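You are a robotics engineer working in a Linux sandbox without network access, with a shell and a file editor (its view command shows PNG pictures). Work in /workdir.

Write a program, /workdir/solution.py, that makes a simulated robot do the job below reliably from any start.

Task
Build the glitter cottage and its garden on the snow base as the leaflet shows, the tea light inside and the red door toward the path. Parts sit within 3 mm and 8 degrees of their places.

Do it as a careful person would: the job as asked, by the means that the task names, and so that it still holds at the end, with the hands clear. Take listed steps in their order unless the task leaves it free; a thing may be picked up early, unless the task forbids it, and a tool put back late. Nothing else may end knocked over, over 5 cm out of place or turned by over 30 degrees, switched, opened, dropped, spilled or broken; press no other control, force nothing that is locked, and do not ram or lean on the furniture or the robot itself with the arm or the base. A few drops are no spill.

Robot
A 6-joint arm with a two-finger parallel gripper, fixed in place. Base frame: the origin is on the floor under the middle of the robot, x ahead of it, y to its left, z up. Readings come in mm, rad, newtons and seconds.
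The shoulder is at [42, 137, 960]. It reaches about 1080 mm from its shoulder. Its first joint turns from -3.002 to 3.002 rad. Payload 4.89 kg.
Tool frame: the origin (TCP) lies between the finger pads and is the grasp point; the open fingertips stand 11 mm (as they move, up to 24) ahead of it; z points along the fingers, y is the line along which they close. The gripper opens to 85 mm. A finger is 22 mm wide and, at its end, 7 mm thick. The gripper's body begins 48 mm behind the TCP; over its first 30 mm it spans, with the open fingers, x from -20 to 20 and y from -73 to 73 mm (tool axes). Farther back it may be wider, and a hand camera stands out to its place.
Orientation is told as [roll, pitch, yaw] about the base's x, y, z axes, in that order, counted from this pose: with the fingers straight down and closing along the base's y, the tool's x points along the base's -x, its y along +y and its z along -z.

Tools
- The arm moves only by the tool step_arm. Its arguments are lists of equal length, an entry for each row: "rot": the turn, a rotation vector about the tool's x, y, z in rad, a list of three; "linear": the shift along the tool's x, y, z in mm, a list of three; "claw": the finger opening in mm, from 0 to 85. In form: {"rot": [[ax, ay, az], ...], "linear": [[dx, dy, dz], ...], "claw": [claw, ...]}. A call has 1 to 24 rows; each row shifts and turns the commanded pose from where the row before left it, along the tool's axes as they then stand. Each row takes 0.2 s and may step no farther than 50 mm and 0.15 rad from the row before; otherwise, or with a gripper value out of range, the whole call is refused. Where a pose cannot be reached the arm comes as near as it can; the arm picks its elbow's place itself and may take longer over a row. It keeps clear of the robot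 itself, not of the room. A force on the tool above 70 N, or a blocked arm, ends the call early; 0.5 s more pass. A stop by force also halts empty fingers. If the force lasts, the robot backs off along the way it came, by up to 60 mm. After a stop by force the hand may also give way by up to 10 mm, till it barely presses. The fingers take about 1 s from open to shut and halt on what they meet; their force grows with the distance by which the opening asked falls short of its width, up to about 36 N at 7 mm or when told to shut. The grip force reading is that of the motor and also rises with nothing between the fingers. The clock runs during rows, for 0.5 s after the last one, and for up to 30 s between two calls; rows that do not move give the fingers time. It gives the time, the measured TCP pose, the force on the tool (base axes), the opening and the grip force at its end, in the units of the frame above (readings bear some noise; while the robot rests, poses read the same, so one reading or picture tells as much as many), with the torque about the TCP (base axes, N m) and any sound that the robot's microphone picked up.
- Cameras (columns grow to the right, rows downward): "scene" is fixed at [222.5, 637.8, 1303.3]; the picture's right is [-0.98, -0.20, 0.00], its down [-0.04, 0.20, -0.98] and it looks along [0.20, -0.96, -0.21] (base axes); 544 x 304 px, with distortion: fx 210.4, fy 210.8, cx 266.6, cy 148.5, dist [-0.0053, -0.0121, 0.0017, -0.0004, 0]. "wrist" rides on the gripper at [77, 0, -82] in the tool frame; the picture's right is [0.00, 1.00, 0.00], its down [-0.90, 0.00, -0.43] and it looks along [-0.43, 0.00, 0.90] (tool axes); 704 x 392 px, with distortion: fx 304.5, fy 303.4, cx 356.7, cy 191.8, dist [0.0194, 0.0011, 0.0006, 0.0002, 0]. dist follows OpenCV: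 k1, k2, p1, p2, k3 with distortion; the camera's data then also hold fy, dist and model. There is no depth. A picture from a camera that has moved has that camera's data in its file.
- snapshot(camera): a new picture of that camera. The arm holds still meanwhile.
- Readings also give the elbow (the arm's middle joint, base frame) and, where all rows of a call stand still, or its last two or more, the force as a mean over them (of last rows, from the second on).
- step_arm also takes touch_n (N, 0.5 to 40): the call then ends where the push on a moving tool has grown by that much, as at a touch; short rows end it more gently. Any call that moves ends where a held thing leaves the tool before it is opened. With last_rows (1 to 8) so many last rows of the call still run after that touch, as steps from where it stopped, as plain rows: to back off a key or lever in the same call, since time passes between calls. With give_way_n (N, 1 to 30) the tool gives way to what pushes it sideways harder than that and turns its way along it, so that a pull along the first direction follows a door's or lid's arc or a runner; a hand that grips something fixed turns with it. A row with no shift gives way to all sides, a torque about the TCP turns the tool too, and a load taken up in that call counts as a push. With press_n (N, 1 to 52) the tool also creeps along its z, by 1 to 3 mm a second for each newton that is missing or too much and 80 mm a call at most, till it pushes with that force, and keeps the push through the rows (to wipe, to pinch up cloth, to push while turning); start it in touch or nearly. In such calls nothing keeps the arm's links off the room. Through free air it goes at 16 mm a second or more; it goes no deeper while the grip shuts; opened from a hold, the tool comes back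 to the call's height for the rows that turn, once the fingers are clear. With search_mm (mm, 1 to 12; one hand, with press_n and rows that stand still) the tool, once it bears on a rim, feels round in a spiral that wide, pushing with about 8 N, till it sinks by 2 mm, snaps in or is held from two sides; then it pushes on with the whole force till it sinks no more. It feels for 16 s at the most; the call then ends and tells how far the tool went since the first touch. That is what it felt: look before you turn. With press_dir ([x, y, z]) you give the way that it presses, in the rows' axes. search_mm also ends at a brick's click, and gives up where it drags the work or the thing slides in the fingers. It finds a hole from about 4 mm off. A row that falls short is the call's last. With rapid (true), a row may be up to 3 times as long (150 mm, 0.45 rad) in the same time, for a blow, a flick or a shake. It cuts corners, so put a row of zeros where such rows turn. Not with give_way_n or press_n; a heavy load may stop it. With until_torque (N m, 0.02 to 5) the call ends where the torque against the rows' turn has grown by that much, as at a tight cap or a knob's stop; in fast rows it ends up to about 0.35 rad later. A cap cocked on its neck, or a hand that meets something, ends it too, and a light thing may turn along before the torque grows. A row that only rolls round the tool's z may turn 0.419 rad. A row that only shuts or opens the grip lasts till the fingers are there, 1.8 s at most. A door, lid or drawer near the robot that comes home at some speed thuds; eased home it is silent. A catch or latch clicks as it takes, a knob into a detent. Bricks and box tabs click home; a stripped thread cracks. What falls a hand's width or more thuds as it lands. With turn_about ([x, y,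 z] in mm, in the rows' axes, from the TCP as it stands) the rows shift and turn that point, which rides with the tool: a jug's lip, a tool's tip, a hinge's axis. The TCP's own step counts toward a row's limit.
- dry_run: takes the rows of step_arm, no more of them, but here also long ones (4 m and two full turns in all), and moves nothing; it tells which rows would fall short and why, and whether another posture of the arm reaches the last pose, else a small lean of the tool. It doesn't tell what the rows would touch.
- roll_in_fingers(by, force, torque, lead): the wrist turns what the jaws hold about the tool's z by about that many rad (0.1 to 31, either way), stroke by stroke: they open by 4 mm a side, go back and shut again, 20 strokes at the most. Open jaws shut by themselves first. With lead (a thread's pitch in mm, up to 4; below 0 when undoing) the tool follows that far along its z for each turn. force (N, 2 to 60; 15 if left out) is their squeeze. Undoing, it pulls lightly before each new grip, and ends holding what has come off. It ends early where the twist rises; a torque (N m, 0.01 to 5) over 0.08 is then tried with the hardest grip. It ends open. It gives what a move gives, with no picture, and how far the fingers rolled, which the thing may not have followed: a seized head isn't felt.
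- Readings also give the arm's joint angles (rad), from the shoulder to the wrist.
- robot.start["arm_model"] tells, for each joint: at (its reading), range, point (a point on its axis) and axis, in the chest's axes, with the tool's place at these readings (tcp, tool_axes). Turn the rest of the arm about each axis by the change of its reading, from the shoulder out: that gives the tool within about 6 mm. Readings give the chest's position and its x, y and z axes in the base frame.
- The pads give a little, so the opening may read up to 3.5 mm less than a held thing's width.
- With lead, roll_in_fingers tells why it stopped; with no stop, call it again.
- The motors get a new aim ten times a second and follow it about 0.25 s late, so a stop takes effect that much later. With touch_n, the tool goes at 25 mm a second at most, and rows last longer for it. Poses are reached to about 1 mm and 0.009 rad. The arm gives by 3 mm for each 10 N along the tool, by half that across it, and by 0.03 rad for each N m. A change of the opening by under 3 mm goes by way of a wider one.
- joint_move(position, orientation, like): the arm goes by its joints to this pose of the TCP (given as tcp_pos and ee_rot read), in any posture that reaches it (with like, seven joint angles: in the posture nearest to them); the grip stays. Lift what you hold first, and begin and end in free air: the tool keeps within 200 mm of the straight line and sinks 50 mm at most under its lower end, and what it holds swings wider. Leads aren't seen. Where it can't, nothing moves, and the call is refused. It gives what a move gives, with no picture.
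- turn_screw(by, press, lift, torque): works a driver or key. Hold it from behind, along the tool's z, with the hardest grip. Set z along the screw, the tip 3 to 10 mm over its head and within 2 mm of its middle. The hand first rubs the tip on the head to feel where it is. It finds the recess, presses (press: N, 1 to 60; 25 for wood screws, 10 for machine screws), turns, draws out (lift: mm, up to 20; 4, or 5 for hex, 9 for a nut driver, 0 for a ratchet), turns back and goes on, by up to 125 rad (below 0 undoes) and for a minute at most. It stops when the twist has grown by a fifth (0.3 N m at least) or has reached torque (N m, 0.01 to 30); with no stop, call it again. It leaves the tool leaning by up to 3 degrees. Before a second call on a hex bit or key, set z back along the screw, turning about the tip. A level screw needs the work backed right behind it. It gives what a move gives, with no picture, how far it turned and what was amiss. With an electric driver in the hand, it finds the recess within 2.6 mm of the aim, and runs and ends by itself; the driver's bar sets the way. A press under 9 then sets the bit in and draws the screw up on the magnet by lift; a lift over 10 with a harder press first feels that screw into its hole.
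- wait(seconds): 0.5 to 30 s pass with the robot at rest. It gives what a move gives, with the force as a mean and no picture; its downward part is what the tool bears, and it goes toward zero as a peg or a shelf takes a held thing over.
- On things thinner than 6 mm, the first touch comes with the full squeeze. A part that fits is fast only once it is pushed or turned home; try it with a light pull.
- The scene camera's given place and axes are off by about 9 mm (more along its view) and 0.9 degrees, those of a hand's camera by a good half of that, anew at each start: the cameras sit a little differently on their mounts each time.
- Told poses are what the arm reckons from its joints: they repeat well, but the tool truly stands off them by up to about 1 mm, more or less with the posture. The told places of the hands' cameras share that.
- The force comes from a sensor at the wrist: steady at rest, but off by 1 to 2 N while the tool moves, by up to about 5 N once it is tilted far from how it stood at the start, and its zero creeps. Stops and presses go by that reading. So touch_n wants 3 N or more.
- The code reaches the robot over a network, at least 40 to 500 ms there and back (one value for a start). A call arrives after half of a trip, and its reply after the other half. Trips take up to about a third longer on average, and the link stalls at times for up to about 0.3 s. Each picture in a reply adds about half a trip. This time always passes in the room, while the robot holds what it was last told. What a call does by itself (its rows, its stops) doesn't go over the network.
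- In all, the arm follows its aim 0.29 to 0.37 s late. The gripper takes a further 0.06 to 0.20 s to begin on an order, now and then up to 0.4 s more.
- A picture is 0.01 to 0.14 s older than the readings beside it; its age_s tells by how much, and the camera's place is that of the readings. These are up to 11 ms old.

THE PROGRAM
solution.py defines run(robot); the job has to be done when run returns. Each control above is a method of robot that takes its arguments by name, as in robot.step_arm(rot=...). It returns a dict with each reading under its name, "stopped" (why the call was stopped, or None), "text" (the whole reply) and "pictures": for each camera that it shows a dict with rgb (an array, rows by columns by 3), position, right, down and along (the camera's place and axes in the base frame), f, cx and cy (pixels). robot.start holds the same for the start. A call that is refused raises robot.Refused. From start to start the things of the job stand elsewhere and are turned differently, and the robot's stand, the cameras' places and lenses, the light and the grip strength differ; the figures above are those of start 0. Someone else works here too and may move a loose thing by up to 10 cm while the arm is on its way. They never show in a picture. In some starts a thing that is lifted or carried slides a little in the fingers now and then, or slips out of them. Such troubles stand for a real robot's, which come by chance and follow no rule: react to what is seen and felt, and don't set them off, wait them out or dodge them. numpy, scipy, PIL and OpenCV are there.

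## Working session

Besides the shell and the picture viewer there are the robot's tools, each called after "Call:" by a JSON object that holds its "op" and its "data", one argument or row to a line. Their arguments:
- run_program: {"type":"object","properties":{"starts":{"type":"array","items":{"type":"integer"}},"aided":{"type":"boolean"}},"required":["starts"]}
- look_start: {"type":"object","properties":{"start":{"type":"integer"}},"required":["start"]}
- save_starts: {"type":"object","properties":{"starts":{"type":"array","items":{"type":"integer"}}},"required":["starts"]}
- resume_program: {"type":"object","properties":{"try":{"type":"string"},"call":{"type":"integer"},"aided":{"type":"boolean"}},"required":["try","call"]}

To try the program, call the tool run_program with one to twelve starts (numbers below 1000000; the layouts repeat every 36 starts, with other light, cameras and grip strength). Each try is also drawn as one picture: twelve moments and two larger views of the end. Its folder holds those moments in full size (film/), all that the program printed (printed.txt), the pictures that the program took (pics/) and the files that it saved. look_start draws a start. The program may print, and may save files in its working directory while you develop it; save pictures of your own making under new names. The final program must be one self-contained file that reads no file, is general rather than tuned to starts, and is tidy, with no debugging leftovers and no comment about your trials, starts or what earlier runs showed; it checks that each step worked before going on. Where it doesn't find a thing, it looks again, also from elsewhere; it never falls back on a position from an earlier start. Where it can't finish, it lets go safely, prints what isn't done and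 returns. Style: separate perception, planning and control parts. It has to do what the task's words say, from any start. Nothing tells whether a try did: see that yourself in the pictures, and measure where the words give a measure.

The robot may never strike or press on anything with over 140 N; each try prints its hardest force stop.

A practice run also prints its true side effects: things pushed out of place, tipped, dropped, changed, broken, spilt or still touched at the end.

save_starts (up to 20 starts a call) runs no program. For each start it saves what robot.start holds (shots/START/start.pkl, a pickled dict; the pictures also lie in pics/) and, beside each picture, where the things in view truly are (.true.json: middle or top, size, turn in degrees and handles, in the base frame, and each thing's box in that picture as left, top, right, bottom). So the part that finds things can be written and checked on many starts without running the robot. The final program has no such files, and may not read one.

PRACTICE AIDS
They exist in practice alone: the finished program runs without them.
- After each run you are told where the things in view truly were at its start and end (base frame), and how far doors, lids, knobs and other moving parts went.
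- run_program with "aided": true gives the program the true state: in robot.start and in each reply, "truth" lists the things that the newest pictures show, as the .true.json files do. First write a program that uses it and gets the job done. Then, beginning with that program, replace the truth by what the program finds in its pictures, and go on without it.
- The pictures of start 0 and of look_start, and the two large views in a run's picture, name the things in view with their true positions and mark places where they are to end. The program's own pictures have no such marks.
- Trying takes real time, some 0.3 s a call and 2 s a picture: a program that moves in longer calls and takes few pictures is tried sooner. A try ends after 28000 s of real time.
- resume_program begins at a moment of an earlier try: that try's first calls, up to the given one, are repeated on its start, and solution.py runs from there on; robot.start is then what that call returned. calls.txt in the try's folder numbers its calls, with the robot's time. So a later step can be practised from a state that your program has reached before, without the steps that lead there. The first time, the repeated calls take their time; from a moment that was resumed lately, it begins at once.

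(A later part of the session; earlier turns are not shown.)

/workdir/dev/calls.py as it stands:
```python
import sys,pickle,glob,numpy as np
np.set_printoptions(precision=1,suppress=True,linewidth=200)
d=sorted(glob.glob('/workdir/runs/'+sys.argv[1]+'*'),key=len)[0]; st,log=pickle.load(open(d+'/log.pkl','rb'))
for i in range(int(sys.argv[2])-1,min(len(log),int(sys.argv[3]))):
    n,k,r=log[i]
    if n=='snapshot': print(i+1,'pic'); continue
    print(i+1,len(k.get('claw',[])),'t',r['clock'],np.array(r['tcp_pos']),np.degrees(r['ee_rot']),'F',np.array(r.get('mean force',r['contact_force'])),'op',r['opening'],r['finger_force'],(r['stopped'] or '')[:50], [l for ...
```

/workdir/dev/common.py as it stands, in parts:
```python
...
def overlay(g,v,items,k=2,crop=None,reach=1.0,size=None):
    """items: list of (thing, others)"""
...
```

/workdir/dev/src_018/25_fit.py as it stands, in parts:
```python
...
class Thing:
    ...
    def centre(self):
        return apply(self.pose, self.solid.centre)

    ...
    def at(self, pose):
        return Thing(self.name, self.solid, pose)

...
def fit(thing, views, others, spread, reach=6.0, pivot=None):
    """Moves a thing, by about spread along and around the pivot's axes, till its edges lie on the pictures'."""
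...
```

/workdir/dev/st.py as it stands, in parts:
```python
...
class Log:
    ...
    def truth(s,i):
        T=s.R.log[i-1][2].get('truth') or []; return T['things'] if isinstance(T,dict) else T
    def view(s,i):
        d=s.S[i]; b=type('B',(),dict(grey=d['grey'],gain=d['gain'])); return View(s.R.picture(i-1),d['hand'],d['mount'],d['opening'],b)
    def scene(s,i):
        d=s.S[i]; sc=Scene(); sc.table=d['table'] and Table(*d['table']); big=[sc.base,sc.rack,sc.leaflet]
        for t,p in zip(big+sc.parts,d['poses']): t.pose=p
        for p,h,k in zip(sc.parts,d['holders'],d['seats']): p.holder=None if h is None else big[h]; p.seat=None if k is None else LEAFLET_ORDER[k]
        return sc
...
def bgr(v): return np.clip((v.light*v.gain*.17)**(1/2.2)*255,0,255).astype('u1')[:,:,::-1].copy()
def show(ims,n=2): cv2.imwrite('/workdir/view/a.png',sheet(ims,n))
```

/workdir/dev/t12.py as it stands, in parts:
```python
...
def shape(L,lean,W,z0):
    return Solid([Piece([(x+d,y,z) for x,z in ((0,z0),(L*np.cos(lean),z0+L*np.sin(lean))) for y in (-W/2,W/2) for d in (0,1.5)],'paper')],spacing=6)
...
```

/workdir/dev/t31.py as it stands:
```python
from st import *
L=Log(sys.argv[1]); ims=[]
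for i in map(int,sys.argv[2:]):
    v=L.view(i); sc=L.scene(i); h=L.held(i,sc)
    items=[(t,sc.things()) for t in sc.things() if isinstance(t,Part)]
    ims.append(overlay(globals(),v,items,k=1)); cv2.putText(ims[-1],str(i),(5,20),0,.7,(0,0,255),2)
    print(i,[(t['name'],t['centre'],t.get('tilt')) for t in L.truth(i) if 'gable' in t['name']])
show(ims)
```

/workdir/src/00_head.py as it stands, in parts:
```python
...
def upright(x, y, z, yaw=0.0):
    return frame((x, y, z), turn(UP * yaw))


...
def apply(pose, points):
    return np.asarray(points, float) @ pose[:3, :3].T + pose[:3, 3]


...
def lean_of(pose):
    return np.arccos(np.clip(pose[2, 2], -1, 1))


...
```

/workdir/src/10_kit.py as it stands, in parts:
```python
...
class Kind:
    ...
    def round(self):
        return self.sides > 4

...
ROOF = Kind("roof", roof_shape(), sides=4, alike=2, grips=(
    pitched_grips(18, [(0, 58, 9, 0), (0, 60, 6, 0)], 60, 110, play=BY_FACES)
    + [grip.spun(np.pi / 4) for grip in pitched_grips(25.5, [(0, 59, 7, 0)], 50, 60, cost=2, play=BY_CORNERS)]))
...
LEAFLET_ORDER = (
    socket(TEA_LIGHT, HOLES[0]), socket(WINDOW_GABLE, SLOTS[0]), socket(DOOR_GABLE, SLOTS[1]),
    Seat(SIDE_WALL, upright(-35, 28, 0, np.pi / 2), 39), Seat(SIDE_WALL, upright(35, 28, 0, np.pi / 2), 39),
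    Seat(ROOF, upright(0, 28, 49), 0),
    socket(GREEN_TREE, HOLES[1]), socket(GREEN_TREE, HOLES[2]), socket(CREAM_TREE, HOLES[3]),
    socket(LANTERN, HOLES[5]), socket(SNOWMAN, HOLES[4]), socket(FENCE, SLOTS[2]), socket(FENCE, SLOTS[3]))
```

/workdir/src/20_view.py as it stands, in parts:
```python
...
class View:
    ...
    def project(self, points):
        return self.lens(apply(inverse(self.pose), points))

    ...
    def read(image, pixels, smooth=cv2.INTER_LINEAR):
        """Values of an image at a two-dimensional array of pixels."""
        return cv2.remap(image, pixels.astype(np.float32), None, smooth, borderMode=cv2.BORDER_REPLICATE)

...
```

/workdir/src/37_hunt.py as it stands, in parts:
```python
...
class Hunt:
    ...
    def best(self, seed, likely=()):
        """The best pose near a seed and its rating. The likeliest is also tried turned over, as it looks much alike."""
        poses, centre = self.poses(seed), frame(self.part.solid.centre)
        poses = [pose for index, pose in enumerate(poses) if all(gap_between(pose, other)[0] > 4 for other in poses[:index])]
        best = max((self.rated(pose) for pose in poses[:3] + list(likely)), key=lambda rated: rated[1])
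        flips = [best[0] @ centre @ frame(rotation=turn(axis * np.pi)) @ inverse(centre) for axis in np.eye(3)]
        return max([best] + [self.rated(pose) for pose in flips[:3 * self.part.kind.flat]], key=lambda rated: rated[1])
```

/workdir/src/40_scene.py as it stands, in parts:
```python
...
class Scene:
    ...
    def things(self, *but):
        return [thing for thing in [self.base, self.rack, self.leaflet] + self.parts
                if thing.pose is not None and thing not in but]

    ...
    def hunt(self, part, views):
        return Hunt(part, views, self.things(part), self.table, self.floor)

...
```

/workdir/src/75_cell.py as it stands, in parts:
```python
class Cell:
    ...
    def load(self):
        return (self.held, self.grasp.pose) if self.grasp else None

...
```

```bash
cd /workdir && cat > dev/t41.py <<'E'
import sys,pickle,glob,re,numpy as np
from scipy.spatial.transform import Rotation as Ro
np.set_printoptions(precision=2,suppress=True,linewidth=200)
for run in sys.argv[1:]:
  for d in sorted(glob.glob('/workdir/runs/'+run)):
    st,log=pickle.load(open(d+'/log.pkl','rb')); N=open(d+'/notes.txt').read().split('\n'); name=''
    for j,l in enumerate(N):
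        m=re.match(r'\[(\d+)\]\s+(.*)',l)
        if not m: continue
        i=int(m.group(1)); t=m.group(2)
        if t.startswith('plan '): name=t[5:17]
        if t.startswith('entry') and any('JAM' in x for x in N[j+1:j+4]):
            r=log[i-1][2]; r0=log[i-2][2]
            f=lambda r:np.array(r.get('mean force',r['contact_force']))
            F=f(r)-f(r0); T=np.array(r['torque'])-np.array(r0['torque'])
            R=Ro.from_euler('xyz',r['ee_rot']).as_matrix(); yaw=np.arctan2(-R[0,1],R[1,1]); Z=Ro.from_euler('z',-yaw).as_matrix()
            print(d[-11:],i,name,t[6:28],'F',Z@F,'T',Z@T,'pitch %.0f'%np.degrees(r['ee_rot'][1]),(r['stopped'] or '')[:17])
E
timeout 100 python dev/t41.py 019_start8 019_start6 019_start24; timeout 60 python - <<'E'
import pickle
st,log=pickle.load(open('/workdir/runs/019_start8/log.pkl','rb'))
print(log[187][1]); print(log[187][2]['text'][:900])
E
```

```text
/019_start8 188 window gable [0. 0.] 8.20 [0.34 0.0 F [0.35 0.03 1.7 ] T [-0.03  0.    0.  ] pitch -40 
/019_start8 199 window gable [0. 0.] 8.28 [-0.14 -0 F [-0.15 -0.11  2.12] T [0.04 0.04 0.04] pitch -40 
/019_start8 210 window gable [0.  0.4] 8.31 [0.72 0 F [0.75 0.23 2.61] T [0.04 0.13 0.05] pitch -40 
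/019_start8 227 window gable [ 0.  -0.4] 8.51 [ 0.3 F [ 0.29 -0.67  1.82] T [-0.01  0.08  0.04] pitch -40 
/019_start8 240 window gable [0.6 0. ] 8.14 [ 0.3   F [ 0.2  -0.9   2.52] T [0.07 0.1  0.1 ] pitch -40 
/019_start8 251 window gable [-0.6  0. ] 7.64 [1.04 F [ 1.04 -0.09  2.9 ] T [0.02 0.04 0.04] pitch -40 
/019_start8 261 window gable [0.  0.8] 10.76 [-1.72 F [-1.7   0.27  5.92] T [ 0.02 -0.18  0.03] pitch -41 
/019_start8 268 window gable [ 0.  -0.8] 8.54 [-0.2 F [-0.37 -0.74  0.21] T [-0.03 -0.03  0.04] pitch -40 
/019_start8 305 window gable [0. 0.] 9.01 [0.44 0.2 F [0.47 0.19 3.88] T [0.02 0.14 0.02] pitch -41 
/019_start8 314 window gable [0. 0.] 9.26 [ 1.36 -0 F [ 1.29 -0.63  3.41] T [ 0.1  -0.03  0.07] pitch -41 
/019_start8 320 window gable [0.  0.4] 9.62 [0.73 0 F [0.74 0.   3.3 ] T [0.1  0.11 0.05] pitch -41 
/019_start8 330 window gable [ 0.  -0.4] 9.05 [0.94 F [0.97 0.17 3.62] T [-0.02  0.17 -0.02] pitch -41 
/019_start8 339 window gable [0.6 0. ] 9.14 [-0.06  F [-0.08 -0.15  3.19] T [0.04 0.1  0.04] pitch -40 
/019_start8 350 window gable [-0.6  0. ] 9.03 [ 0.2 F [ 0.2  -0.32  4.14] T [0.04 0.1  0.04] pitch -40 
/019_start8 359 window gable [0.  0.8] 9.06 [ 0.37  F [ 0.36 -0.07  3.57] T [0.13 0.16 0.08] pitch -41 
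/019_start8 370 window gable [ 0.  -0.8] 9.21 [ 1.0 F [ 0.98 -0.58  3.6 ] T [ 0.    0.2  -0.01] pitch -41 
/019_start8 402 window gable [0. 0.] 9.03 [0.15 0.5 F [0.21 0.56 3.66] T [-0.04  0.07 -0.04] pitch -41 
/019_start8 412 window gable [0. 0.] 8.82 [ 0.71 -0 F [ 0.7  -0.11  3.23] T [0.04 0.15 0.02] pitch -41 
/019_start8 419 window gable [0.  0.4] 9.26 [0.53 0 F [0.54 0.08 4.41] T [0.05 0.2  0.06] pitch -41 
/019_start8 426 window gable [ 0.  -0.4] 9.07 [ 0.3 F [ 0.32 -0.43  3.25] T [-0.01  0.08  0.01] pitch -41 
/019_start8 436 window gable [0.6 0. ] 8.95 [-0.2   F [-0.14  0.55  3.93] T [-0.05  0.04 -0.03] pitch -41 
/019_start8 450 window gable [-0.6  0. ] 8.90 [-0.0 F [-0.07 -0.16  3.18] T [0.06 0.08 0.06] pitch -41 
/019_start8 463 window gable [0.  0.8] 10.83 [-1.62 F [-1.7  -0.64  6.88] T [ 0.11 -0.17  0.1 ] pitch -41 
/019_start8 486 window gable [ 0.  -0.8] 9.22 [ 0.0 F [-0.05 -1.14  3.11] T [-0.03  0.04  0.02] pitch -41 
/019_start8 527 window gable [0. 0.] 9.79 [ 0.27 -0 F [ 0.2  -0.58  3.95] T [0.06 0.13 0.05] pitch -40 
/019_start6 150 window gable [0. 0.] 9.17 [-0.71  1 F [0.85 0.9  3.04] T [-0.04  0.05 -0.03] pitch -40 
/019_start6 156 window gable [0. 0.] 9.05 [0.02 1.0 F [0.99 0.19 3.7 ] T [0.06 0.05 0.05] pitch -40 
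/019_start6 163 window gable [0.  0.4] 9.15 [-0.27  F [0.95 0.48 3.93] T [ 0.02  0.1  -0.03] pitch -40 
019_start24 141 door gable 1 [0. 0.] 8.93 [-0.45  0 F [-0.5  -0.27  3.15] T [-0.04 -0.04  0.02] pitch -31 
019_start24 148 door gable 1 [0. 0.] 9.00 [-0.59  0 F [-0.6  -0.38  3.38] T [-0.02 -0.1  -0.02] pitch -31 
019_start24 159 door gable 1 [0.  0.4] 8.78 [-0.82  F [-0.64 -0.61  3.7 ] T [ 0.03 -0.03 -0.01] pitch -31 
019_start24 167 door gable 1 [ 0.  -0.4] 8.94 [-0.1 F [-0.32 -0.05  2.06] T [-0.02 -0.11  0.02] pitch -31 
019_start24 177 door gable 1 [0.6 0. ] 8.82 [-0.43  F [-0.47 -0.26  2.63] T [ 0.06 -0.06  0.06] pitch -31 
019_start24 193 door gable 1 [-0.6  0. ] 8.77 [-0.2 F [-0.21 -0.17  2.52] T [-0.04 -0.09 -0.03] pitch -31 
019_start24 213 door gable 1 [0.  0.8] 8.89 [0.11 0 F [-0.39  0.29  2.66] T [0.13 0.03 0.03] pitch -31 
019_start24 226 door gable 1 [ 0.  -0.8] 9.06 [-1.4 F [-0.6  -1.26  1.92] T [-0.   -0.09  0.06] pitch -31 
019_start24 271 door gable 1 [0. 0.] 9.76 [-0.32 -0 F [ 0.36 -0.51  4.14] T [-0.    0.07  0.02] pitch -31 
019_start24 279 door gable 1 [0. 0.] 9.73 [-0.38 -0 F [ 0.6  -0.68  3.76] T [0.01 0.08 0.04] pitch -31 
{'rot': [[-3.650983449404692e-18, -9.634758072437083e-17, -1.1752433737132921e-18], [-3.650983449404692e-18, -9.634758072437083e-17, -1.1752433737132921e-18], [-3.650983449404692e-18, -9.634758072437083e-17, -1.1752433737132921e-18], [-3.650983449404692e-18, -9.634758072437083e-17, -1.1752433737132921e-18], [-3.650983449404692e-18, -9.634758072437083e-17, -1.1752433737132921e-18], [-3.650983449404692e-18, -9.634758072437083e-17, -1.1752433737132921e-18], [-3.650983449404692e-18, -9.634758072437083e-17, -1.1752433737132921e-18], [-3.650983449404692e-18, -9.634758072437083e-17, -1.1752433737132921e-18], [-3.650983449404692e-18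, -9.634758072437083e-17, -1.1752433737132921e-18]], 'linear': [[0.7387114651346565, -6.63498126414197e-05, 0.883469865158645], [0.7387114651346565, -6.63498126414197e-05, 0.8834698651585597], [0.7387114651348838, -6.63498126414197e-05, 0.8834698651586592], [0.7387114651346565, -6.63498126414197e-05, 0.883469865158645], [0.7387114651346565, -6.634981262720885e-05, 0.883469865158574], [0.7387114651346565, -6.634981262720885e-05, 0.883469865158645], [0.0, 1.4210854715202004e-14, -4.263256414560601e-14], [0.0, 1.4210854715202004e-14, -4.263256414560601e-14], [0.0, 1.4210854715202004e-14, -4.263256414560601e-14]], 'claw': [0.0, 0.0, 0.0, 0.0, 0.0, 0.0, 0.0, 0.0, 0.0], 'touch_n': 12}
clock: 387.1
tcp_pos: [875.6, 10.4, 855.8]
ee_rot: [-0.002, -0.704, 0.115]
contact_force: [0.7, 0.2, 1.4]
mean force: [0.61, 0.2, 0.84]
torque: [-0.04, -0.02, 0.03]
opening: 2.7
finger_force: 23.8
joint angles: [-0.215, 0.78, 0.0, 1.602, 3.06, 1.361, -0.257]
elbow: [352.8, -57.0, 1261.8]
joints allow a turn about the tool's z of: [3.316, -2.793]
chest position: [-0.0, 0.0, 960.0]
chest axes: [[1.0, 0.0, 0.0], [0.0, 1.0, 0.0], [0.0, 0.0, 1.0]]
```

```bash
cd /workdir/dev && cat > t42.py <<'E'
from st import *
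L=Log('019_start6'); ids=(481,484,487,495)
V=[L.view(i) for i in ids]; sc=L.scene(484); roof=[p for p in sc.parts if p.kind is ROOF][0]
print([x for x in L.truth(484) if 'roof' in x['name'] or 'base' in x['name']])
sc.base.pose=upright(908,68,764,np.radians(-102))
sc.base.pose=fit(sc.base,V,[],(3,3,1,.002,.002,.03),6).pose
for p,s in zip(sc.parts[:5],LEAFLET_ORDER): p.pose=sc.base.pose@s.pose
pose,r=sc.hunt(roof,V).best(np.array([953,168,781.])); print(r,roof.at(pose).centre,np.degrees(lean_of(pose)))
roof.pose=pose; pickle.dump(pose,open('/tmp/roofpose.pkl','wb'))
ims=[]
for v in V[:2]+V[3:]:
    im=bgr(v); c=v.project(apply(pose,[[0,0,33]]))[0].astype(int); k=4
    big=cv2.resize(im,None,fx=k,fy=k,interpolation=cv2.INTER_CUBIC)
    for y in (-28,28):
      for z in (41,26):
        x=(41-z)/0.748
        P=(v.project(apply(pose,[[-x,y,z],[x,y,z],[0,y,41]]))+.5)*k
        cv2.polylines(big,[P.astype(np.int32)],True,(0,0,255),1)
    x0,y0=np.clip(c*k-350,0,[big.shape[1]-700,big.shape[0]-700]); ims.append(big[y0:y0+700,x0:x0+700])
cv2.imwrite('/workdir/view/a.png',np.hstack(ims))
E
timeout 250 python t42.py
```

```text
[{'name': 'snow base', 'centre': [908.0, 68.0, 757.0], 'size': [220.0, 160.0, 14.0], 'yaw': -102.0, 'tilt': 0, 'foot_top_z': [750.0, 764.0]}, {'name': 'snowy roof', 'centre': [953.0, 168.0, 781.0], 'size': [110.0, 92.0, 69.0], 'yaw': -101.0, 'tilt': 135, 'foot_top_z': [718.0, 844.0]}]
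1.1733432212598829 [953.76 169.26 782.  ] 135.04860460441915
```

View /workdir/view/a.png

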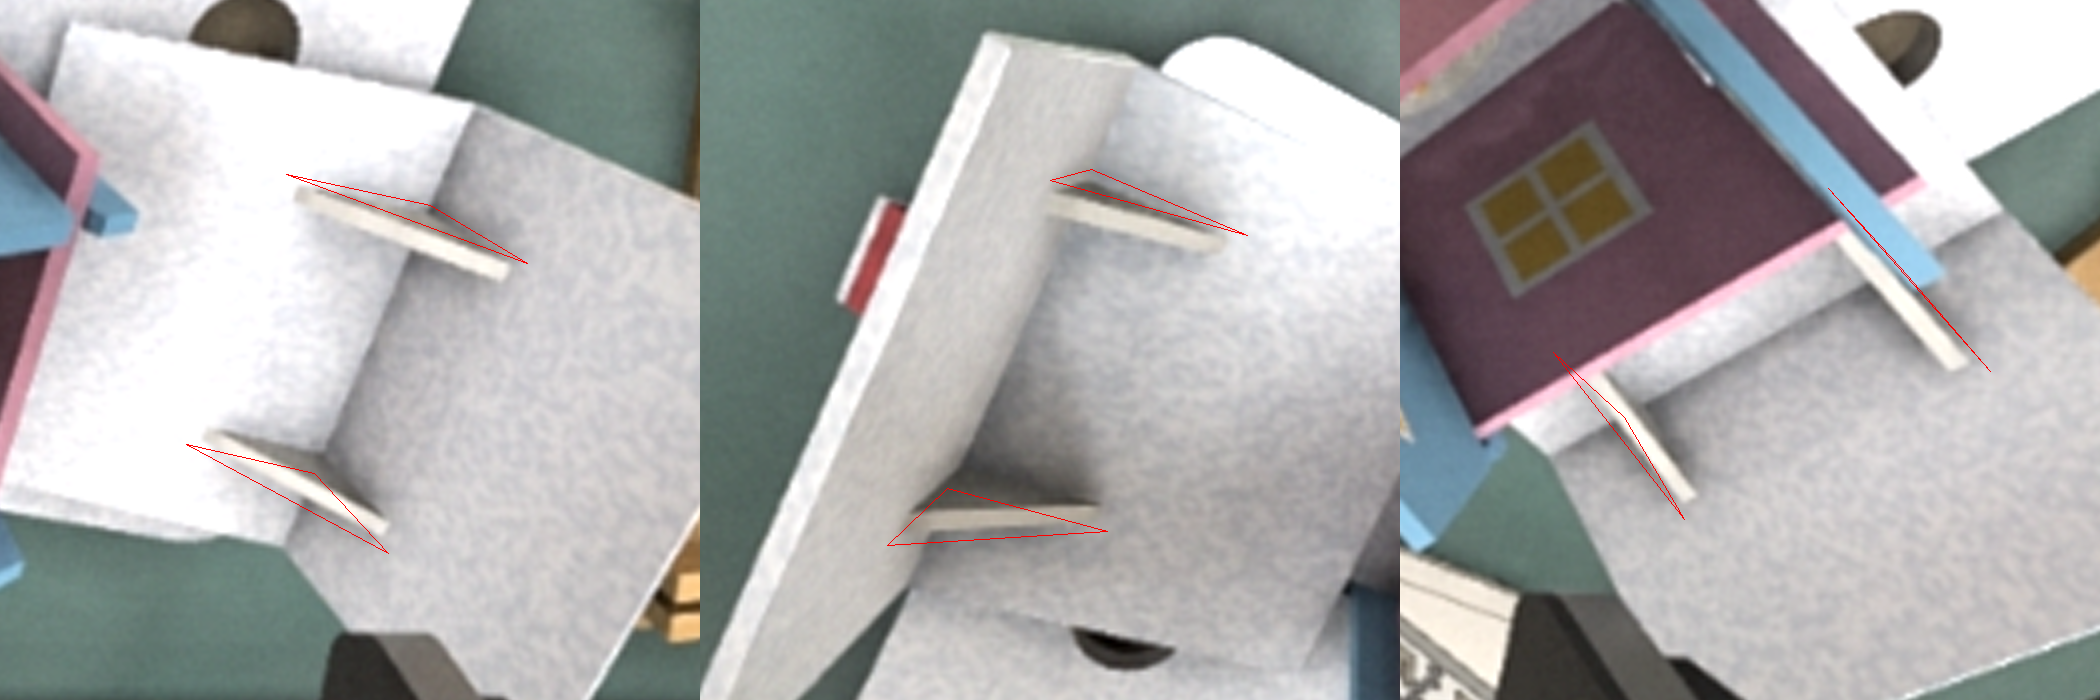

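```bash
cd /workdir && sed -n '/def verify/,/def find_all/p' src/40_scene.py; cat src/35_search.py src/30_table.py; for s in 0 3 8 12 24 35; do echo "== $s"; grep "shows" runs/019_start$s/notes.txt | sed 's/ (.*//' | awk '{n=NF; if ($(n-1)>40 && ($(n-2)<0.5 || $n<0.15)) print}' | awk '{printf "%s;", $0}' | sed 's/   shows//g' | cut -c1-900; echo; grep -c shows runs/019_start$s/notes.txt; done
```

```text
    def verify(self, part, views, close=False):
        """Forgets a part unless the views show it where it was, or show too little to tell. Close views also measure it."""
        result = fit(part, views, self.things(), part.play[0], 2.5, part.play[1])
        match, shift = agreement(part, views, self.things())[0], norm(part.at(result.pose).centre - part.centre)
        note("  shows", part.name, result.support, result.amount, match, off(part.pose, result.pose))  #DBG
        if result.amount > 40 and (result.support < 0.4 or match < 0.12 or shift > 6):
            part.forget()
        elif close and result.amount > 100:
            part.pose = result.pose

    def find_all(self, views, held=None):


# =============================================================================
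# Perception: finding things
# =============================================================================

def evidence(tones, colour):
    """Above zero for tones of this colour, near zero for other things, below for the bare table."""
    if colour == "table":
        return likeness(tones, "table") - 0.5
    return likeness(tones, colour) - 0.6 * likeness(tones, "table") - 0.25


def agreement(thing, views, others, colours=None):
    """Mean evidence over the visible skin of a thing (or its parts of these colours), and that area in pixels."""
    points, normals, names = thing.solid.skin
    chosen = np.isin(names, colours) if colours else names != "shade"
    if not chosen.any():
        return 0.0, 0.0
    points, normals, names = apply(thing.pose, points[chosen]), normals[chosen] @ thing.pose[:3, :3].T, names[chosen]
    others = [other for other in others if other is not thing]
    total = area = 0.0
    for view in views:
        pixels, clear = in_sight(view, points)
        rays, distance = unit(points - view.eye), norm(points - view.eye)
        clear &= (normals * rays).sum(1) < -0.1
        clear[clear] = cast([thing] + others, view.eye, rays[clear])[0] > distance[clear] - 0.5
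        weights = -(normals * rays).sum(1) * (view.focal[0] / distance) ** 2 * thing.solid.skin_area
        tones = view.read(view.tones, pixels[None])[0]
        for name in set(names[clear]):
            pick = clear & (names == name)
            total += weights[pick] @ evidence(tones[pick], name)
        area += weights[clear].sum()
    return total / max(area, 1.0), area


def silhouette(view, things):
    """Mask of what these things cover."""
    mask = np.zeros(view.light.shape[:2], np.uint8)
    for thing in things:
        for piece in thing.solid.pieces:
            local = apply(inverse(view.pose) @ thing.pose, piece.corners)
            if local[:, 2].min() > 5:
                cv2.fillConvexPoly(mask, cv2.convexHull(view.lens(local).round().astype(np.int32)), 1)
    return mask > 0


class Search:
    """Finds things on the table by laying their coloured skin over maps of it made from several views."""

    STEP = 2.5

    def __init__(self, views, table):
        self.views, self.table = views, table
        self.axes = [np.arange(-half - 30, half + 30, self.STEP) for half in table.half]
        self.grid = np.stack(np.meshgrid(*self.axes, [0.0], indexing="ij"), -1)[:, :, 0]
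        self.pixels = {}
        self.open = [self.table_mask(view) & ~view.fingers(5) for view in views]
        self.spots = apply(table.pose, self.grid)
        self.free = table.margin(self.spots) > 0

    def table_mask(self, view):
        rows, columns = np.indices(view.light.shape[:2])[:, ::4, ::4]
        rays = view.rays(np.c_[columns.ravel(), rows.ravel()] + 1.5)
        ground = view.eye + rays * ((self.table.height - view.eye[2]) / np.minimum(rays[:, 2:], -1e-3))
        mask = (self.table.margin(ground) > 8).reshape(rows.shape)
        return cv2.resize(mask.astype(np.uint8), view.size, interpolation=cv2.INTER_NEAREST) > 0

    def explain(self, things):
        """What these things cover no longer speaks for or against any other."""
        for view, mask in zip(self.views, self.open):
            mask &= ~ndimage.binary_dilation(silhouette(view, things), iterations=2)
        for thing in things:
            local = apply(inverse(thing.pose), self.spots)[..., :2]
            if lean_of(thing.pose) < 0.2:
                self.free &= ((local < thing.solid.low[:2]) | (local > thing.solid.high[:2])).any(-1)

    def layer(self, maps, height):
        """The views' evidence, summed, for each spot of the table at this height above it."""
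        if height not in self.pixels:
            points = apply(self.table.pose, self.grid + UP * height)
            self.pixels[height] = [view.project(points).astype(np.float32) for view in self.views]
        return sum(cv2.remap(image, pixels, None, cv2.INTER_LINEAR) for image, pixels in zip(maps, self.pixels[height]))

    def template(self, things, count):
        """Skin points of things that are posed about the origin, with weights, and a rim of bare table."""
        points, weights, colours = [], [], []
        for thing in things:
            skin, normals, names = thing.solid.skin
            upward = normals @ thing.pose[2, :3]
            keep = (upward > -0.3) & (names != "shade")
            points.append(apply(thing.pose, skin[keep]))
            weights.append((0.4 + upward[keep]) * thing.solid.skin_area)
            colours.append(names[keep])
        points, weights, colours = map(np.concatenate, (points, weights, colours))
        for name in set(colours):
            weights[colours == name] /= weights[colours == name].sum() ** 0.4
        pick = np.searchsorted(np.cumsum(weights), (np.arange(count) + 0.5) / count * weights.sum())
        around = np.array([heading(angle)[:2] for angle in np.linspace(0, 2 * np.pi, 16, endpoint=False)])
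        hull = ConvexHull((points[:, None, :2] + 9 * around).reshape(-1, 2))
        outline = hull.points[np.r_[hull.vertices, hull.vertices[0]]]
        along = np.r_[0, np.cumsum(norm(np.diff(outline, axis=0)))]
        stations = np.linspace(0, along[-1], count // 3, endpoint=False)
        rim = np.c_[np.interp(stations, along, outline[:, 0]), np.interp(stations, along, outline[:, 1]), 0 * stations]
        return np.vstack([points[pick], rim]), np.r_[colours[pick], ["table"] * len(rim)]

    def candidates(self, things, yaws=(0.0,), count=150):
        """Yields poses on the table for things that are posed about the origin, the likeliest first."""
        points, colours = self.template(things, count)
        maps = {name: [np.float32(evidence(view.tones, name) * mask) for view, mask in zip(self.views, self.open)]
                for name in set(colours)}
        border = int(norm(points[:, :2]).max() / self.STEP) + 2
        keys = [(name, 4 * round(height / 4)) for name, height in zip(colours, points[:, 2])]
        layers = {key: np.pad(self.layer(maps[key[0]], key[1]), border) for key in set(keys)}
        rows, columns = self.free.shape
        scores = np.zeros((len(yaws), rows, columns), np.float32)
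        for score, yaw in zip(scores, yaws):
            offsets = border + np.round(points @ turn(UP * (yaw - self.table.yaw)).T / self.STEP).astype(int)
            for key, (row, column, _) in zip(keys, offsets):
                score += layers[key][row:row + rows, column:column + columns]
        best = np.where(self.free, scores.max(0), -np.inf)
        while best.max() > 0:
            spot = np.unravel_index(best.argmax(), best.shape)
            yield upright(*self.spots[spot], yaws[scores[:, spot[0], spot[1]].argmax()])
            best[norm(self.spots - self.spots[spot]) < 14] = -np.inf


# =============================================================================
# Perception: the table
# =============================================================================

USUAL_TABLE_HEIGHT = 750.0


def green_ground(views, height):
    """Points (x, y) of the largest patch at this height that some picture shows in the table's hue."""
    step = 4.0
    grid = np.stack(np.meshgrid(np.arange(-300, 1500, step), np.arange(-1300, 1300, step), [height]), -1)[:, :, 0]
    patch = np.zeros(grid.shape[:2], bool)
    for view in views:
        pixels = view.project(grid)
        patch |= (view.read(view.green.astype(np.uint8), pixels, cv2.INTER_NEAREST) > 0) & view.within(pixels)
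    patch = ndimage.binary_opening(patch, np.ones((7, 7)))
    groups, count = ndimage.label(ndimage.binary_dilation(patch, iterations=12))
    if not count:
        return np.zeros((0, 2))
    return grid[patch & (groups == 1 + np.bincount(groups[patch])[1:].argmax())][:, :2]


@dataclass
class Table:
    """The table top: x of its frame points away from the robot, y to the left."""
    pose: np.ndarray
    half: np.ndarray
    walled_side: float = -1.0
    wall_gaps: np.ndarray = field(default_factory=lambda: np.full(2, -4.0))

    @classmethod
    def around(cls, points, height):
        centre, sides, degrees = cv2.minAreaRect(points.astype(np.float32))
        away = np.arctan2(centre[1], centre[0])
        yaw = away + wrap(np.radians(degrees) - away, np.pi / 2)
        swapped = abs(wrap(yaw - np.radians(degrees), np.pi)) > 1
        return cls(upright(*centre, height, yaw), np.array(sides[::-1] if swapped else sides) / 2 + 2)

    @property
    def height(self):
        return self.pose[2, 3]

    @property
    def yaw(self):
        return yaw_of(self.pose)

    def point(self, depth, side, rise=0.0):
        """A point by its shares (-1 to 1) of the table's half depth and half width."""
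        return apply(self.pose, [depth * self.half[0], side * self.half[1], rise])

    def margin(self, points):
        """How far points lie inside the table's edges."""
        return (self.half - abs(apply(inverse(self.pose), points)[..., :2])).min(-1)

    def overhang(self, points):
        """How far points lie beyond the table's back and beyond its end at the wall."""
        return apply(inverse(self.pose), points)[..., :2] * [1, self.walled_side] - self.half

    def wall_room(self, points):
        return (self.wall_gaps - self.overhang(points)).min(-1)

    def learn_walls(self, rack, things):
        """The rack stands at the open end, and the walls are no nearer than the things show."""
        self.walled_side = -np.sign(apply(inverse(self.pose), rack.centre)[1])
        farthest = self.overhang(np.vstack([thing.corners for thing in things])).max(0)
        self.wall_gaps = np.clip(farthest + 2, self.wall_gaps, 8)
== 0

86
== 3
[78] tea light 0.07 88.57 -0.19;[1175] window gable 0.41 331.55 0.57;

29
== 8
[642] door gable 0.41 149.00 0.32;[804] cream tree 0.26 68.36 0.02;

222
== 12
[145] door gable 0.56 162.48 0.09;[177] door gable 0.57 148.45 0.11;[336] lantern 0.86 71.92 0.14;[336] door gable 0.55 155.36 0.11;[455] door gable 0.59 161.09 0.12;[574] lantern 0.88 67.26 0.14;[574] door gable 0.55 149.25 0.12;

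72
== 24
[731] lantern 0.84 74.36 0.13;[767] lantern 0.89 46.49 0.12;[827] lantern 0.89 65.55 0.12;[870] lantern 0.84 72.81 0.13;[904] lantern 0.86 46.85 0.11;[1013] lantern 0.85 74.30 0.12;

226
== 35

72
```

```bash
cd /workdir && awk -F'[][]' '$2>=116 && $2<=142' runs/019_start3/notes.txt | grep -v "hunted\|loose\|shows\|rack\|leaflet" | cut -c1-150; timeout 60 python dev/calls.py 019_start3 117 127; cd dev; timeout 100 python t31.py 019_start3 116 119 123 139
```

```text
[116]   fallen window gable [ 726.53 -125.32  782.44] 90.02 1.61
[116]   plan window gable 3.01 99.12 72.37 [780.36 125.9  802.13]
[119]   refit window gable (0.11 -0.19 -0.12 | 0 -0 2) 0.82 230.94
[119]   odd 0.00
[121]    settled 1 [0.03 0.12]
[123]   refit window gable (-0.32 -0.10 -0.15 | 1 1 -1) 0.90 484.99
[124]   gripped 70.40 3.60 [-0.35  1.02  0.96] (0.36 0.02 -0.67 | 5 5 -2)
[126] TROUBLE the fingers did not close on the window gable 
[134] base [0.99, 0.99, 0.96, 0.96] [ 714.45 -150.67  763.61]
[134]   plan window gable 3.83 97.86 72.37 [780.62 125.62 802.54]
[136]   refit window gable (-0.17 -0.07 0.42 | -8 -22 0) 0.97 212.09
[136]   odd 0.00
[137]    settled 0 [0.01 0.38]
[139]   refit window gable (0.30 -0.02 0.02 | 0 0 -2) 0.98 461.73
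[140]   gripped 70.10 2.50 [-0.28  0.61  0.96] (0.26 0.48 -0.97 | -3 -6 -4)
[142] TROUBLE the fingers did not close on the window gable 
117 24 t 315.5 [ 752.  -163.7  896. ] [ 22.   19.6 -11.3] F [-1.   0.  -0.1] op 84.9 0.1  []
118 13 t 319.0 [ 749.8 -150.1  857.7] [ -5.1  33.6 -72.2] F [-0.6  0.7  0.8] op 84.9 0.1  []
119 pic
120 2 t 320.6 [ 750.8 -150.3  857.6] [ -5.1  33.6 -71.7] F [-0.9  0.4  0.1] op 84.9 0.1  []
121 4 t 322.3 [ 750.4 -150.2  857.5] [ -5.1  33.6 -71.7] F [-0.5  0.3  0.1] op 84.9 0.0  []
122 7 t 325.1 [ 747.5 -150.8  812.7] [ -5.1  33.6 -71.7] F [-0.5  0.6  0.3] op 84.9 0.0  []
123 pic
124 3 t 327.3 [ 747.5 -151.2  813.2] [ -5.1  33.6 -71.7] F [-0.3  1.   1. ] op 70.4 3.6  []
125 3 t 329.1 [ 747.5 -151.2  812.2] [ -5.1  33.6 -71.7] F [-0.8  1.3  0.4] op 84.9 0.0  []
126 7 t 331.4 [ 750.1 -149.   857.6] [ -5.1  33.6 -71.7] F [-1.   0.8 -0.1] op 84.9 0.0  []
127 22 t 336.6 [ 495.1  -20.9 1131.2] [ -0.4 -10.6   5.8] F [-0.3 -0.4 -0.3] op 84.9 0.1  []
116 [('door gable', [728.0, 80.0, 805.0], 2), ('window gable', [727.0, -125.0, 782.0], 90)]
119 [('door gable', [728.0, 80.0, 805.0], 2), ('window gable', [727.0, -125.0, 782.0], 90)]
123 [('door gable', [728.0, 80.0, 805.0], 2), ('window gable', [727.0, -125.0, 782.0], 90)]
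139 [('door gable', [728.0, 80.0, 805.0], 2), ('window gable', [726.0, -124.0, 782.0], 90)]
```

View /workdir/view/a.png

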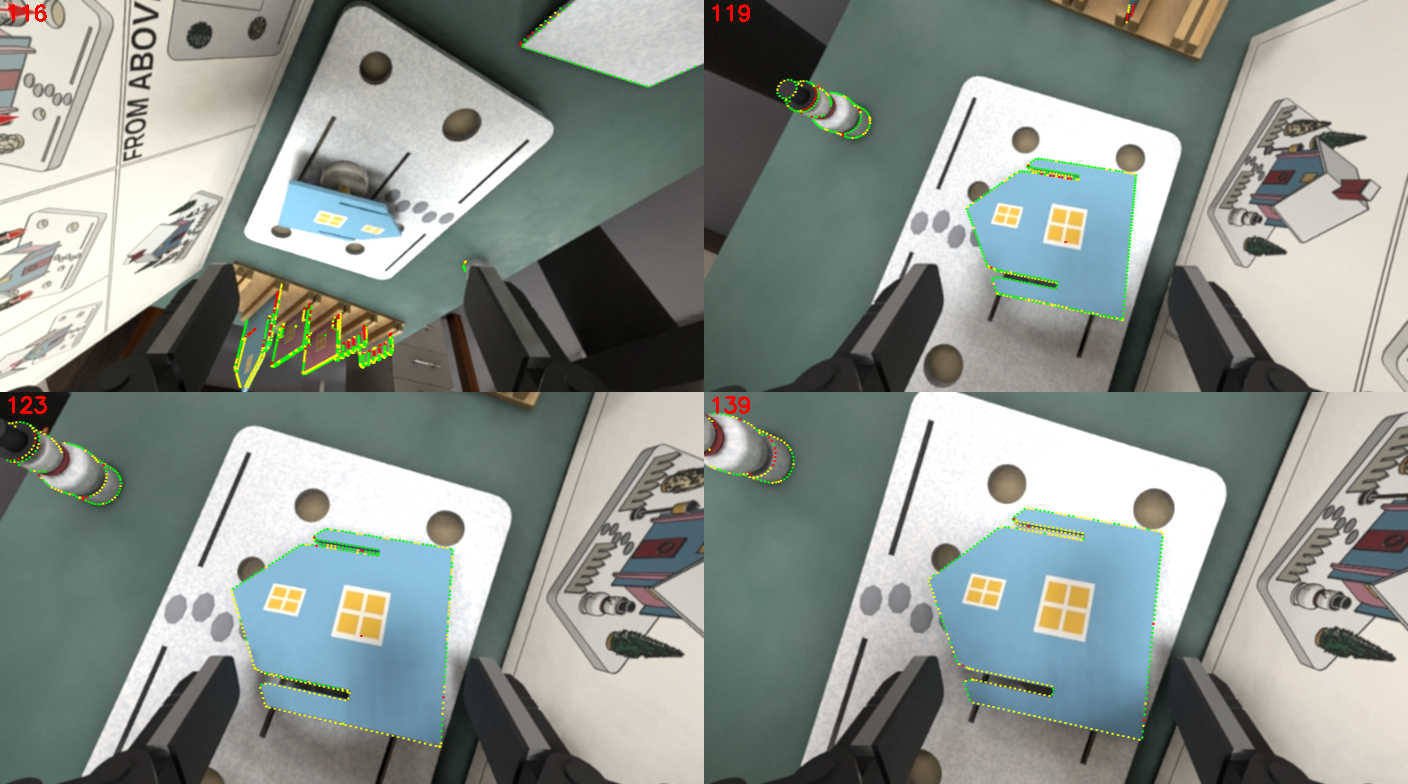

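```bash
cd /workdir/dev && cat > t43.py <<'E'
from st import *
ims=[]
for run,i,j in (('019_start12',137,145),('019_start12',134,145),('019_start8',828,871),('019_start8',865,871),('019_start12',330,336),('019_start0',534,540)):
    L=Log(run); i=min(L.S,key=lambda k:abs(k-i)); j=min(L.S,key=lambda k:abs(k-j)); v=L.view(i); sc=L.scene(j)
    ims.append(overlay(globals(),v,[(t,sc.things()) for t in sc.things() if isinstance(t,Part)],k=1)); cv2.putText(ims[-1],run[4:]+' '+str(i),(5,20),0,.7,(0,0,255),2)
show(ims)
L=Log('019_start8'); print([(p.name,p.centre.round(),round(np.degrees(lean_of(p.pose)))) for p in L.scene(871).parts if p.pose is not None and not p.seat])
print([(t['name'],t['centre'],t['tilt'],t['yaw']) for t in L.truth(871) if 'lantern' in t['name'] or 'cream' in t['name']])
E
timeout 100 python t43.py; awk -F'[][]' '$2>=784 && $2<=862' ../runs/019_start8/notes.txt | grep -v "hunted\|loose\|shows\|rack\|leaflet\|held\|kept\|settled" | cut -c1-150
```

```text
[('cream tree', array([819., -83., 762.]), 90), ('lantern', array([915.,  26., 796.]), 15), ('snowman', array([ 892., -151.,  776.]), 0), ('fence', array([837., 304., 771.]), 2), ('fence', array([792., 311., 771.]), 1)]
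[('cream brush tree', [819.0, -82.0, 763.0], 90, -1.0), ('toy lantern post', [1050.0, 119.0, 757.0], 91, -13.0)]
[784]   refit snow base (0.20 -0.14 0.27 | -0 0 0) 0.94 243.63
[784]   refit cream tree (-0.32 0.21 -0.64 | 19 5 -1) 0.55 48.26
[784]   seated (-0.32 0.21 -0.64 | 19 5 -1)
[784] == lantern 1344.20
[784]   plan lantern 1.78 10.00 13 seat
[787]   refit lantern (0.05 0.66 0.06 | 1 -0 0) 0.95 59.05
[787]   odd 0.00
[790]   refit lantern (0.11 -0.20 -0.32 | 1 -0 -0) 0.96 138.02
[791]   gripped 13.70 22.30 [-0.53 -0.74 -0.33] (-0.17 -0.26 -0.31 | -0 2 -2)
[795] DROP lantern [904.21  85.67 935.04]
[796] TROUBLE the lantern was dropped 
[804] base [0.98, 0.98, 0.98, 0.91] [875.28  69.56 763.34]
[804]   seed cream tree [973.16 126.84 769.32]
[812]   fallen cream tree [973.65 126.16 776.58] 89.61 1.24
[812]   seed lantern [1138.09  277.83  753.32]
[821]   fallen lantern [1123.77  206.09  780.83] 174.21 0.00
[821]   seed lantern [904.42   7.26 769.32]
[828]   fallen lantern [915.19  26.04 794.09] 15.38 0.62
[828]   plan cream tree 5.34 90.00 25 [819.92 -49.69 761.99]
[832]   refit cream tree (0.08 -0.01 0.07 | 6 1 -0) 0.74 82.84
[832]   odd 357.94
[832] TROUBLE something on the table has moved 
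[841] base [0.97, 1.0, 1.0, 0.98] [875.4   69.53 762.62]
[841]   plan cream tree 5.32 90.00 25 [820.13 -49.69 761.99]
[844]   refit cream tree (0.11 -0.15 -0.05 | -3 -2 -0) 0.76 82.15
[849]   refit cream tree (-0.06 0.21 0.04 | 2 1 -0) 0.66 179.72
[850]   gripped 25.50 24.80 [-0.22 -0.99 -0.51] (-0.23 -0.16 -0.16 | 2 4 -0)
[857]   odd 0.00
[859]    !! stopped in row 22: the force on the tool changed by as much as was asked; the commanded pose now lies on the row's line, as far along as t
[862]   refit cream tree (0.07 -0.30 -0.03 | -3 -1 0) 0.72 82.76
[862]   seated (0.07 -0.30 -0.03 | -3 -1 0)
[862] TROUBLE the lantern is in the way of the snow base 
```

View /workdir/view/a.png

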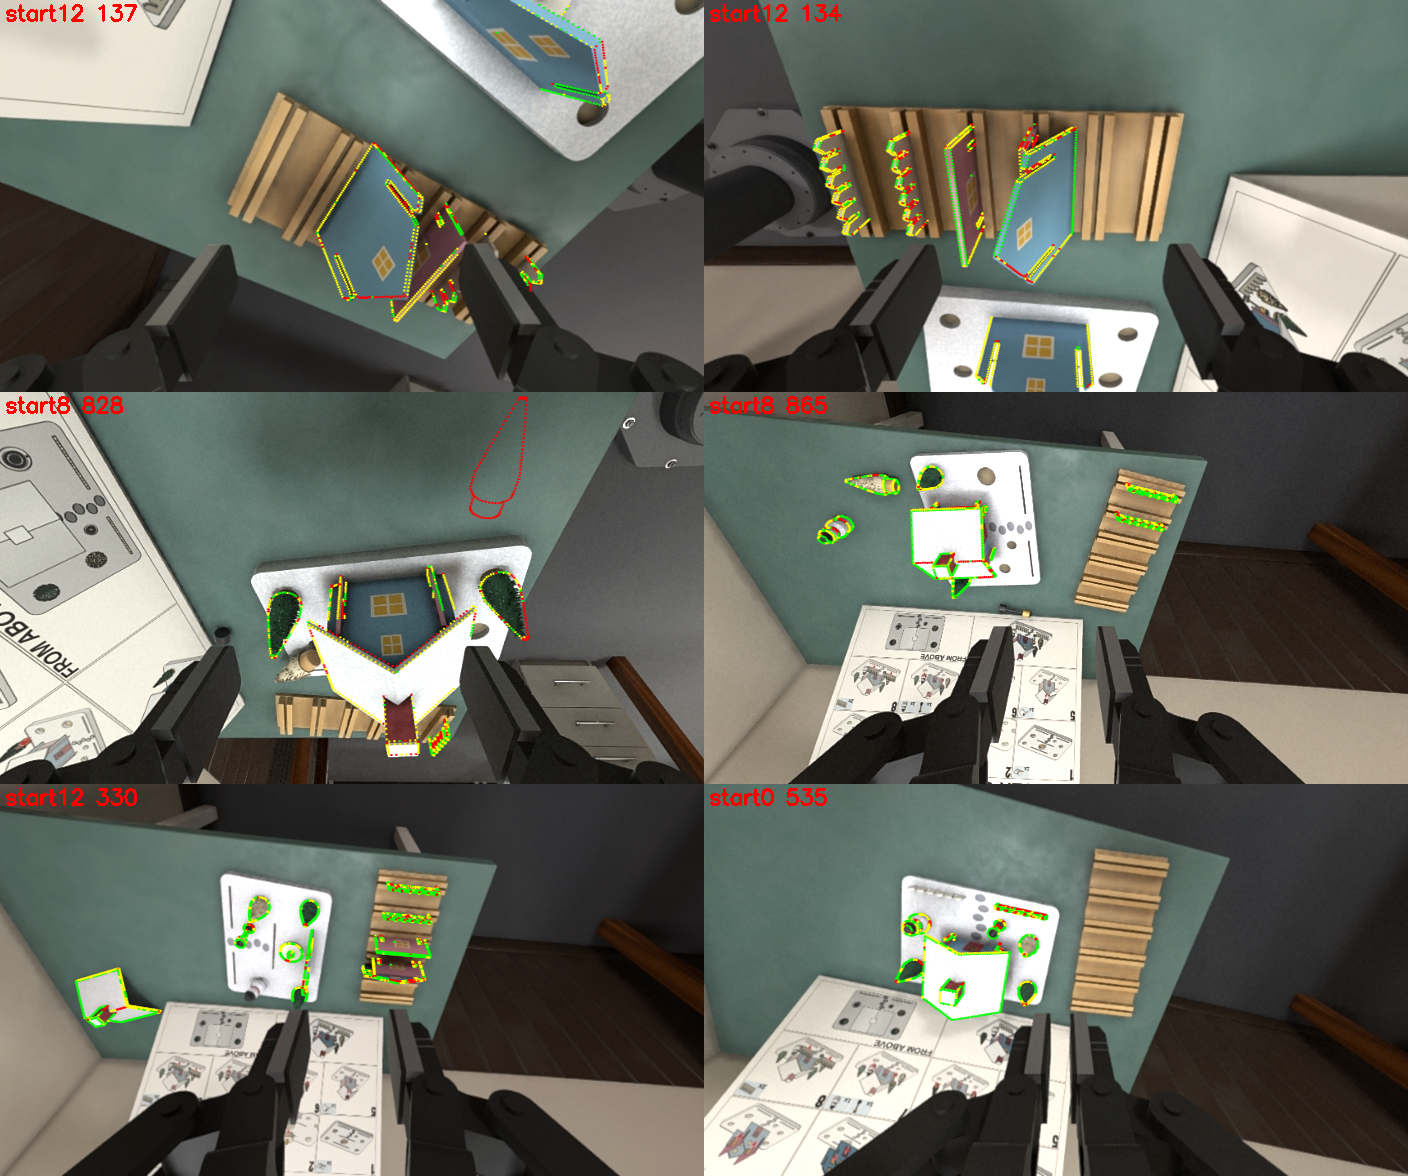

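```bash
cd /workdir && cp -r src dev/src_019 && cat dev/ed.py dev/sim.py src/50_kin.py; grep -h "gripped [4-8][0-9]\." runs/019_start{6,35,8}/notes.txt | cut -c1-60
```

```text
def edit(f,*pairs):
    f='/workdir/src/'+f; s=open(f).read()
    for a,b in zip(pairs[::2],pairs[1::2]):
        assert a in s,a
        s=s.replace(a,b)
    open(f,'w').write(s)
def between(f,a,b,new):
    f='/workdir/src/'+f; s=open(f).read(); i=s.index(a); j=s.index(b,i) if b else len(s)
    open(f,'w').write(s[:i]+new+s[j:])
"""plans the whole job on the stored scenes, without the robot"""
from scn import *
def pitch(g): return int(round(np.degrees(np.arctan2(-g.pose[2,0],-g.pose[2,2]))))
def job(s,routes=True):
    sc,P=setup(s); M=P.motion; out=[]; t0=time.time(); hand=[M.overlook(sc.table.point(-.4,-.45,380),sc.table.point(.25,-.6),SC[s]['mount'])]
    def go(goal,op,held=None):
        if routes:
            if not M.route(hand[0],goal,op,held): out.append("NOROUTE")
        hand[0]=goal
    def slide(sl):
        for b in sl.blockers:
            t=P.errand(b).aside([sl.thing.at(sl.goal)]); out.append(f'<clear {b.name} {bool(t)}>')
            if t: do(t)
        d=as_six(inverse(sl.thing.pose)@sl.goal); out.append(f"[{sl.thing.name} {norm(d[:3]):.0f}mm {np.degrees(d[5]):.0f}d]")
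        go(raised(sl.thing.pose@sl.grip.pose,50),sl.grip.ajar); sc.move(sl.thing,sl.goal); hand[0]=raised(sl.goal@sl.grip.pose,50)
    def do(t):
        p=t.part; go(raised(p.rest@t.grip.pose,overhead(p.solid,p.rest,t.grip)),t.grip.ajar); hand[0]=raised(p.rest@t.grip.pose,22)
        go(raised(t.goal@t.grip.pose,t.place.depth+30),t.grip.width,(p,inverse(t.grip.pose)))
        p.pose=t.place.after.pose if t.place.after else t.goal; p.holder=t.place.holder; p.seat=t.place.seat
    sl=P.base_slide(sc.base.pose); home=sc.rack.pose
    if sl: slide(sl)
    elif not P.seats_in_reach(sc.base.pose,10): out.append('BASEFAR')
    for seat in LEAFLET_ORDER:
        nm=''.join(w[0] for w in seat.kind.name.split()).upper() if ' ' in seat.kind.name else seat.kind.name[:2]
        for _ in range(5):
            parts=[p for p in sc.parts if p.kind is seat.kind and not p.seat]
            t=P.direct(parts,seat)
            if t: out.append(f"{nm}{pitch(t.grip) or ''}"+(f"({t.cost:.1f})" if t.cost>3 else '')); do(t); break
            sl=seat.kind.flat and P.rack_slide(home)
            if sl: slide(sl); continue
            t=P.staged(parts,seat)
            if t: out.append(f"<stage{pitch(t.grip)}{'T' if t.place.after else ''} {t.cost:.1f}>"); do(t); continue
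            t=P.unblocking(parts,seat)
            if t: out.append(f"<ASIDE {t.part.name}>"); do(t); continue
            out.append('FAIL-'+nm); break
        else: out.append('LOOP-'+nm)
        if gap_between(home,sc.rack.pose)[0]+100*gap_between(home,sc.rack.pose)[1]>5 and P.plates_in_reach(home,8):
            sl=P.slide_to(sc.rack,home)
            if sl: slide(sl); out[-1]='[back]'
    if gap_between(home,sc.rack.pose)[0]>5: out.append('RACKLEFT')
    print(s,f'{time.time()-t0:.0f}s',' '.join(out),flush=True); return sc
if __name__=='__main__':
    for s in sys.argv[1:]: job(int(s))

# =============================================================================
# Planning
# =============================================================================

class Kinematics:
    """Closed-form kinematics of the six-joint arm, elbow up, from the robot's own model."""

    def __init__(self, start):
        model = start["arm_model"]
        points = np.array(model["point"]) + start["chest position"]
        lateral = heading(model["at"][0] + np.pi / 2)
        flat = points - np.outer((points - points[0]) @ lateral, lateral)
        self.origin = points[0]
        self.upper_arm = norm(flat[3] - flat[1])
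        self.forearm = norm(flat[4] - flat[3])
        self.wrist_link = norm(flat[6] - flat[5] - np.array(model["axis"][6]) * (
            (flat[6] - flat[5]) @ model["axis"][6]))
        self.tool_length = (np.array(model["tcp"]) - model["point"][5]) @ model["axis"][6]
        self.side_offset = (points[5] - points[0]) @ lateral
        self.limits = np.array(model["range"])[[0, 1, 3, 4, 5, 6]]

    def solve(self, poses):
        """For a stack of tool poses: joint angles, spare reach, and points along the arm."""
        poses = np.asarray(poses).reshape(-1, 4, 4)
        tool_x, tool_z = poses[:, :3, 0], poses[:, :3, 2]
        centre = poses[:, :3, 3] - self.tool_length * tool_z - self.origin
        radius = np.maximum(norm(centre[:, :2]), self.side_offset + 1)
        pan = np.arctan2(centre[:, 1], centre[:, 0]) - np.arcsin(self.side_offset / radius)
        radial = np.stack([np.cos(pan), np.sin(pan), 0 * pan], 1)
        lateral = np.cross(UP, radial)
        link = unit(np.cross(tool_z, lateral))
        wrist = centre - self.wrist_link * link - self.side_offset * lateral
        out, up = (wrist * radial).sum(1), wrist[:, 2]
        span = np.hypot(out, up)
        a, b = self.upper_arm, self.forearm
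        bend = np.arccos(np.clip((span ** 2 - a * a - b * b) / (2 * a * b), -1, 1))
        lift = np.arctan2(out, up) - np.arctan2(b * np.sin(bend), a + b * np.cos(bend))
        pitch = lift + bend + np.arctan2(link[:, 2], (link * radial).sum(1))
        swing = np.arccos(np.clip((tool_z * lateral).sum(1), -1, 1))
        roll = np.arctan2((tool_x * np.cross(link, tool_z)).sum(1), -(tool_x * link).sum(1))
        joints = np.stack([pan, lift, bend, pitch, swing, roll], 1)
        elbow = a * (np.sin(lift)[:, None] * radial + np.cos(lift)[:, None] * UP)
        links = dict(elbow=elbow + self.origin, wrist=wrist + self.origin, centre=centre + self.origin,
                     lateral=lateral, link=link)
        return joints, a + b - span, links

    def rotation(self, joints):
        pan, lift, bend, pitch, swing, roll = joints
        return (turn(UP * pan) @ turn([0, lift + bend - pitch, 0]) @ turn([np.pi / 2 - swing, 0, 0])
                @ FINGERS_DOWN @ turn(UP * roll))

    def reachable(self, poses, spare=6.0):
        joints, reach, _ = self.solve(poses)
        inside = (joints > self.limits[:, 0] + 0.06) & (joints < self.limits[:, 1] - 0.06)
        return inside.all(1) & (reach > spare)

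    def sweep(self, a, b, step=40.0):
        """Poses from just after a up to b that turn the wrist the way its joints allow."""
        (first, last), _, links = self.solve([a, b])
        count = max(norm(b[:3, 3] - a[:3, 3]) / step, norm(np.diff(links["centre"], axis=0))[0] / step,
                    abs(last - first)[3:].sum() / 0.12, gap_between(a, b)[1] / 0.12, 1)
        poses = []
        for share in np.linspace(0, 1, int(np.ceil(count)) + 1)[1:-1]:
            rotation = self.rotation(first + share * (last - first))
            position = links["centre"].T @ [1 - share, share] + self.tool_length * rotation[:, 2]
            position[2] = a[2, 3] + share * (b[2, 3] - a[2, 3])
            poses.append(frame(position, rotation))
        return poses + [b]

[249]   gripped 80.10 7.00 [ 0.27 -0.08  0.7 ] (-0.35 -0.60 
[269]   gripped 80.10 6.60 [ 1.36  1.33 -3.66] (-0.25 0.02 0
[236]   gripped 80.20 15.60 [0.93 0.38 0.65] (-0.01 0.36 -0.
```

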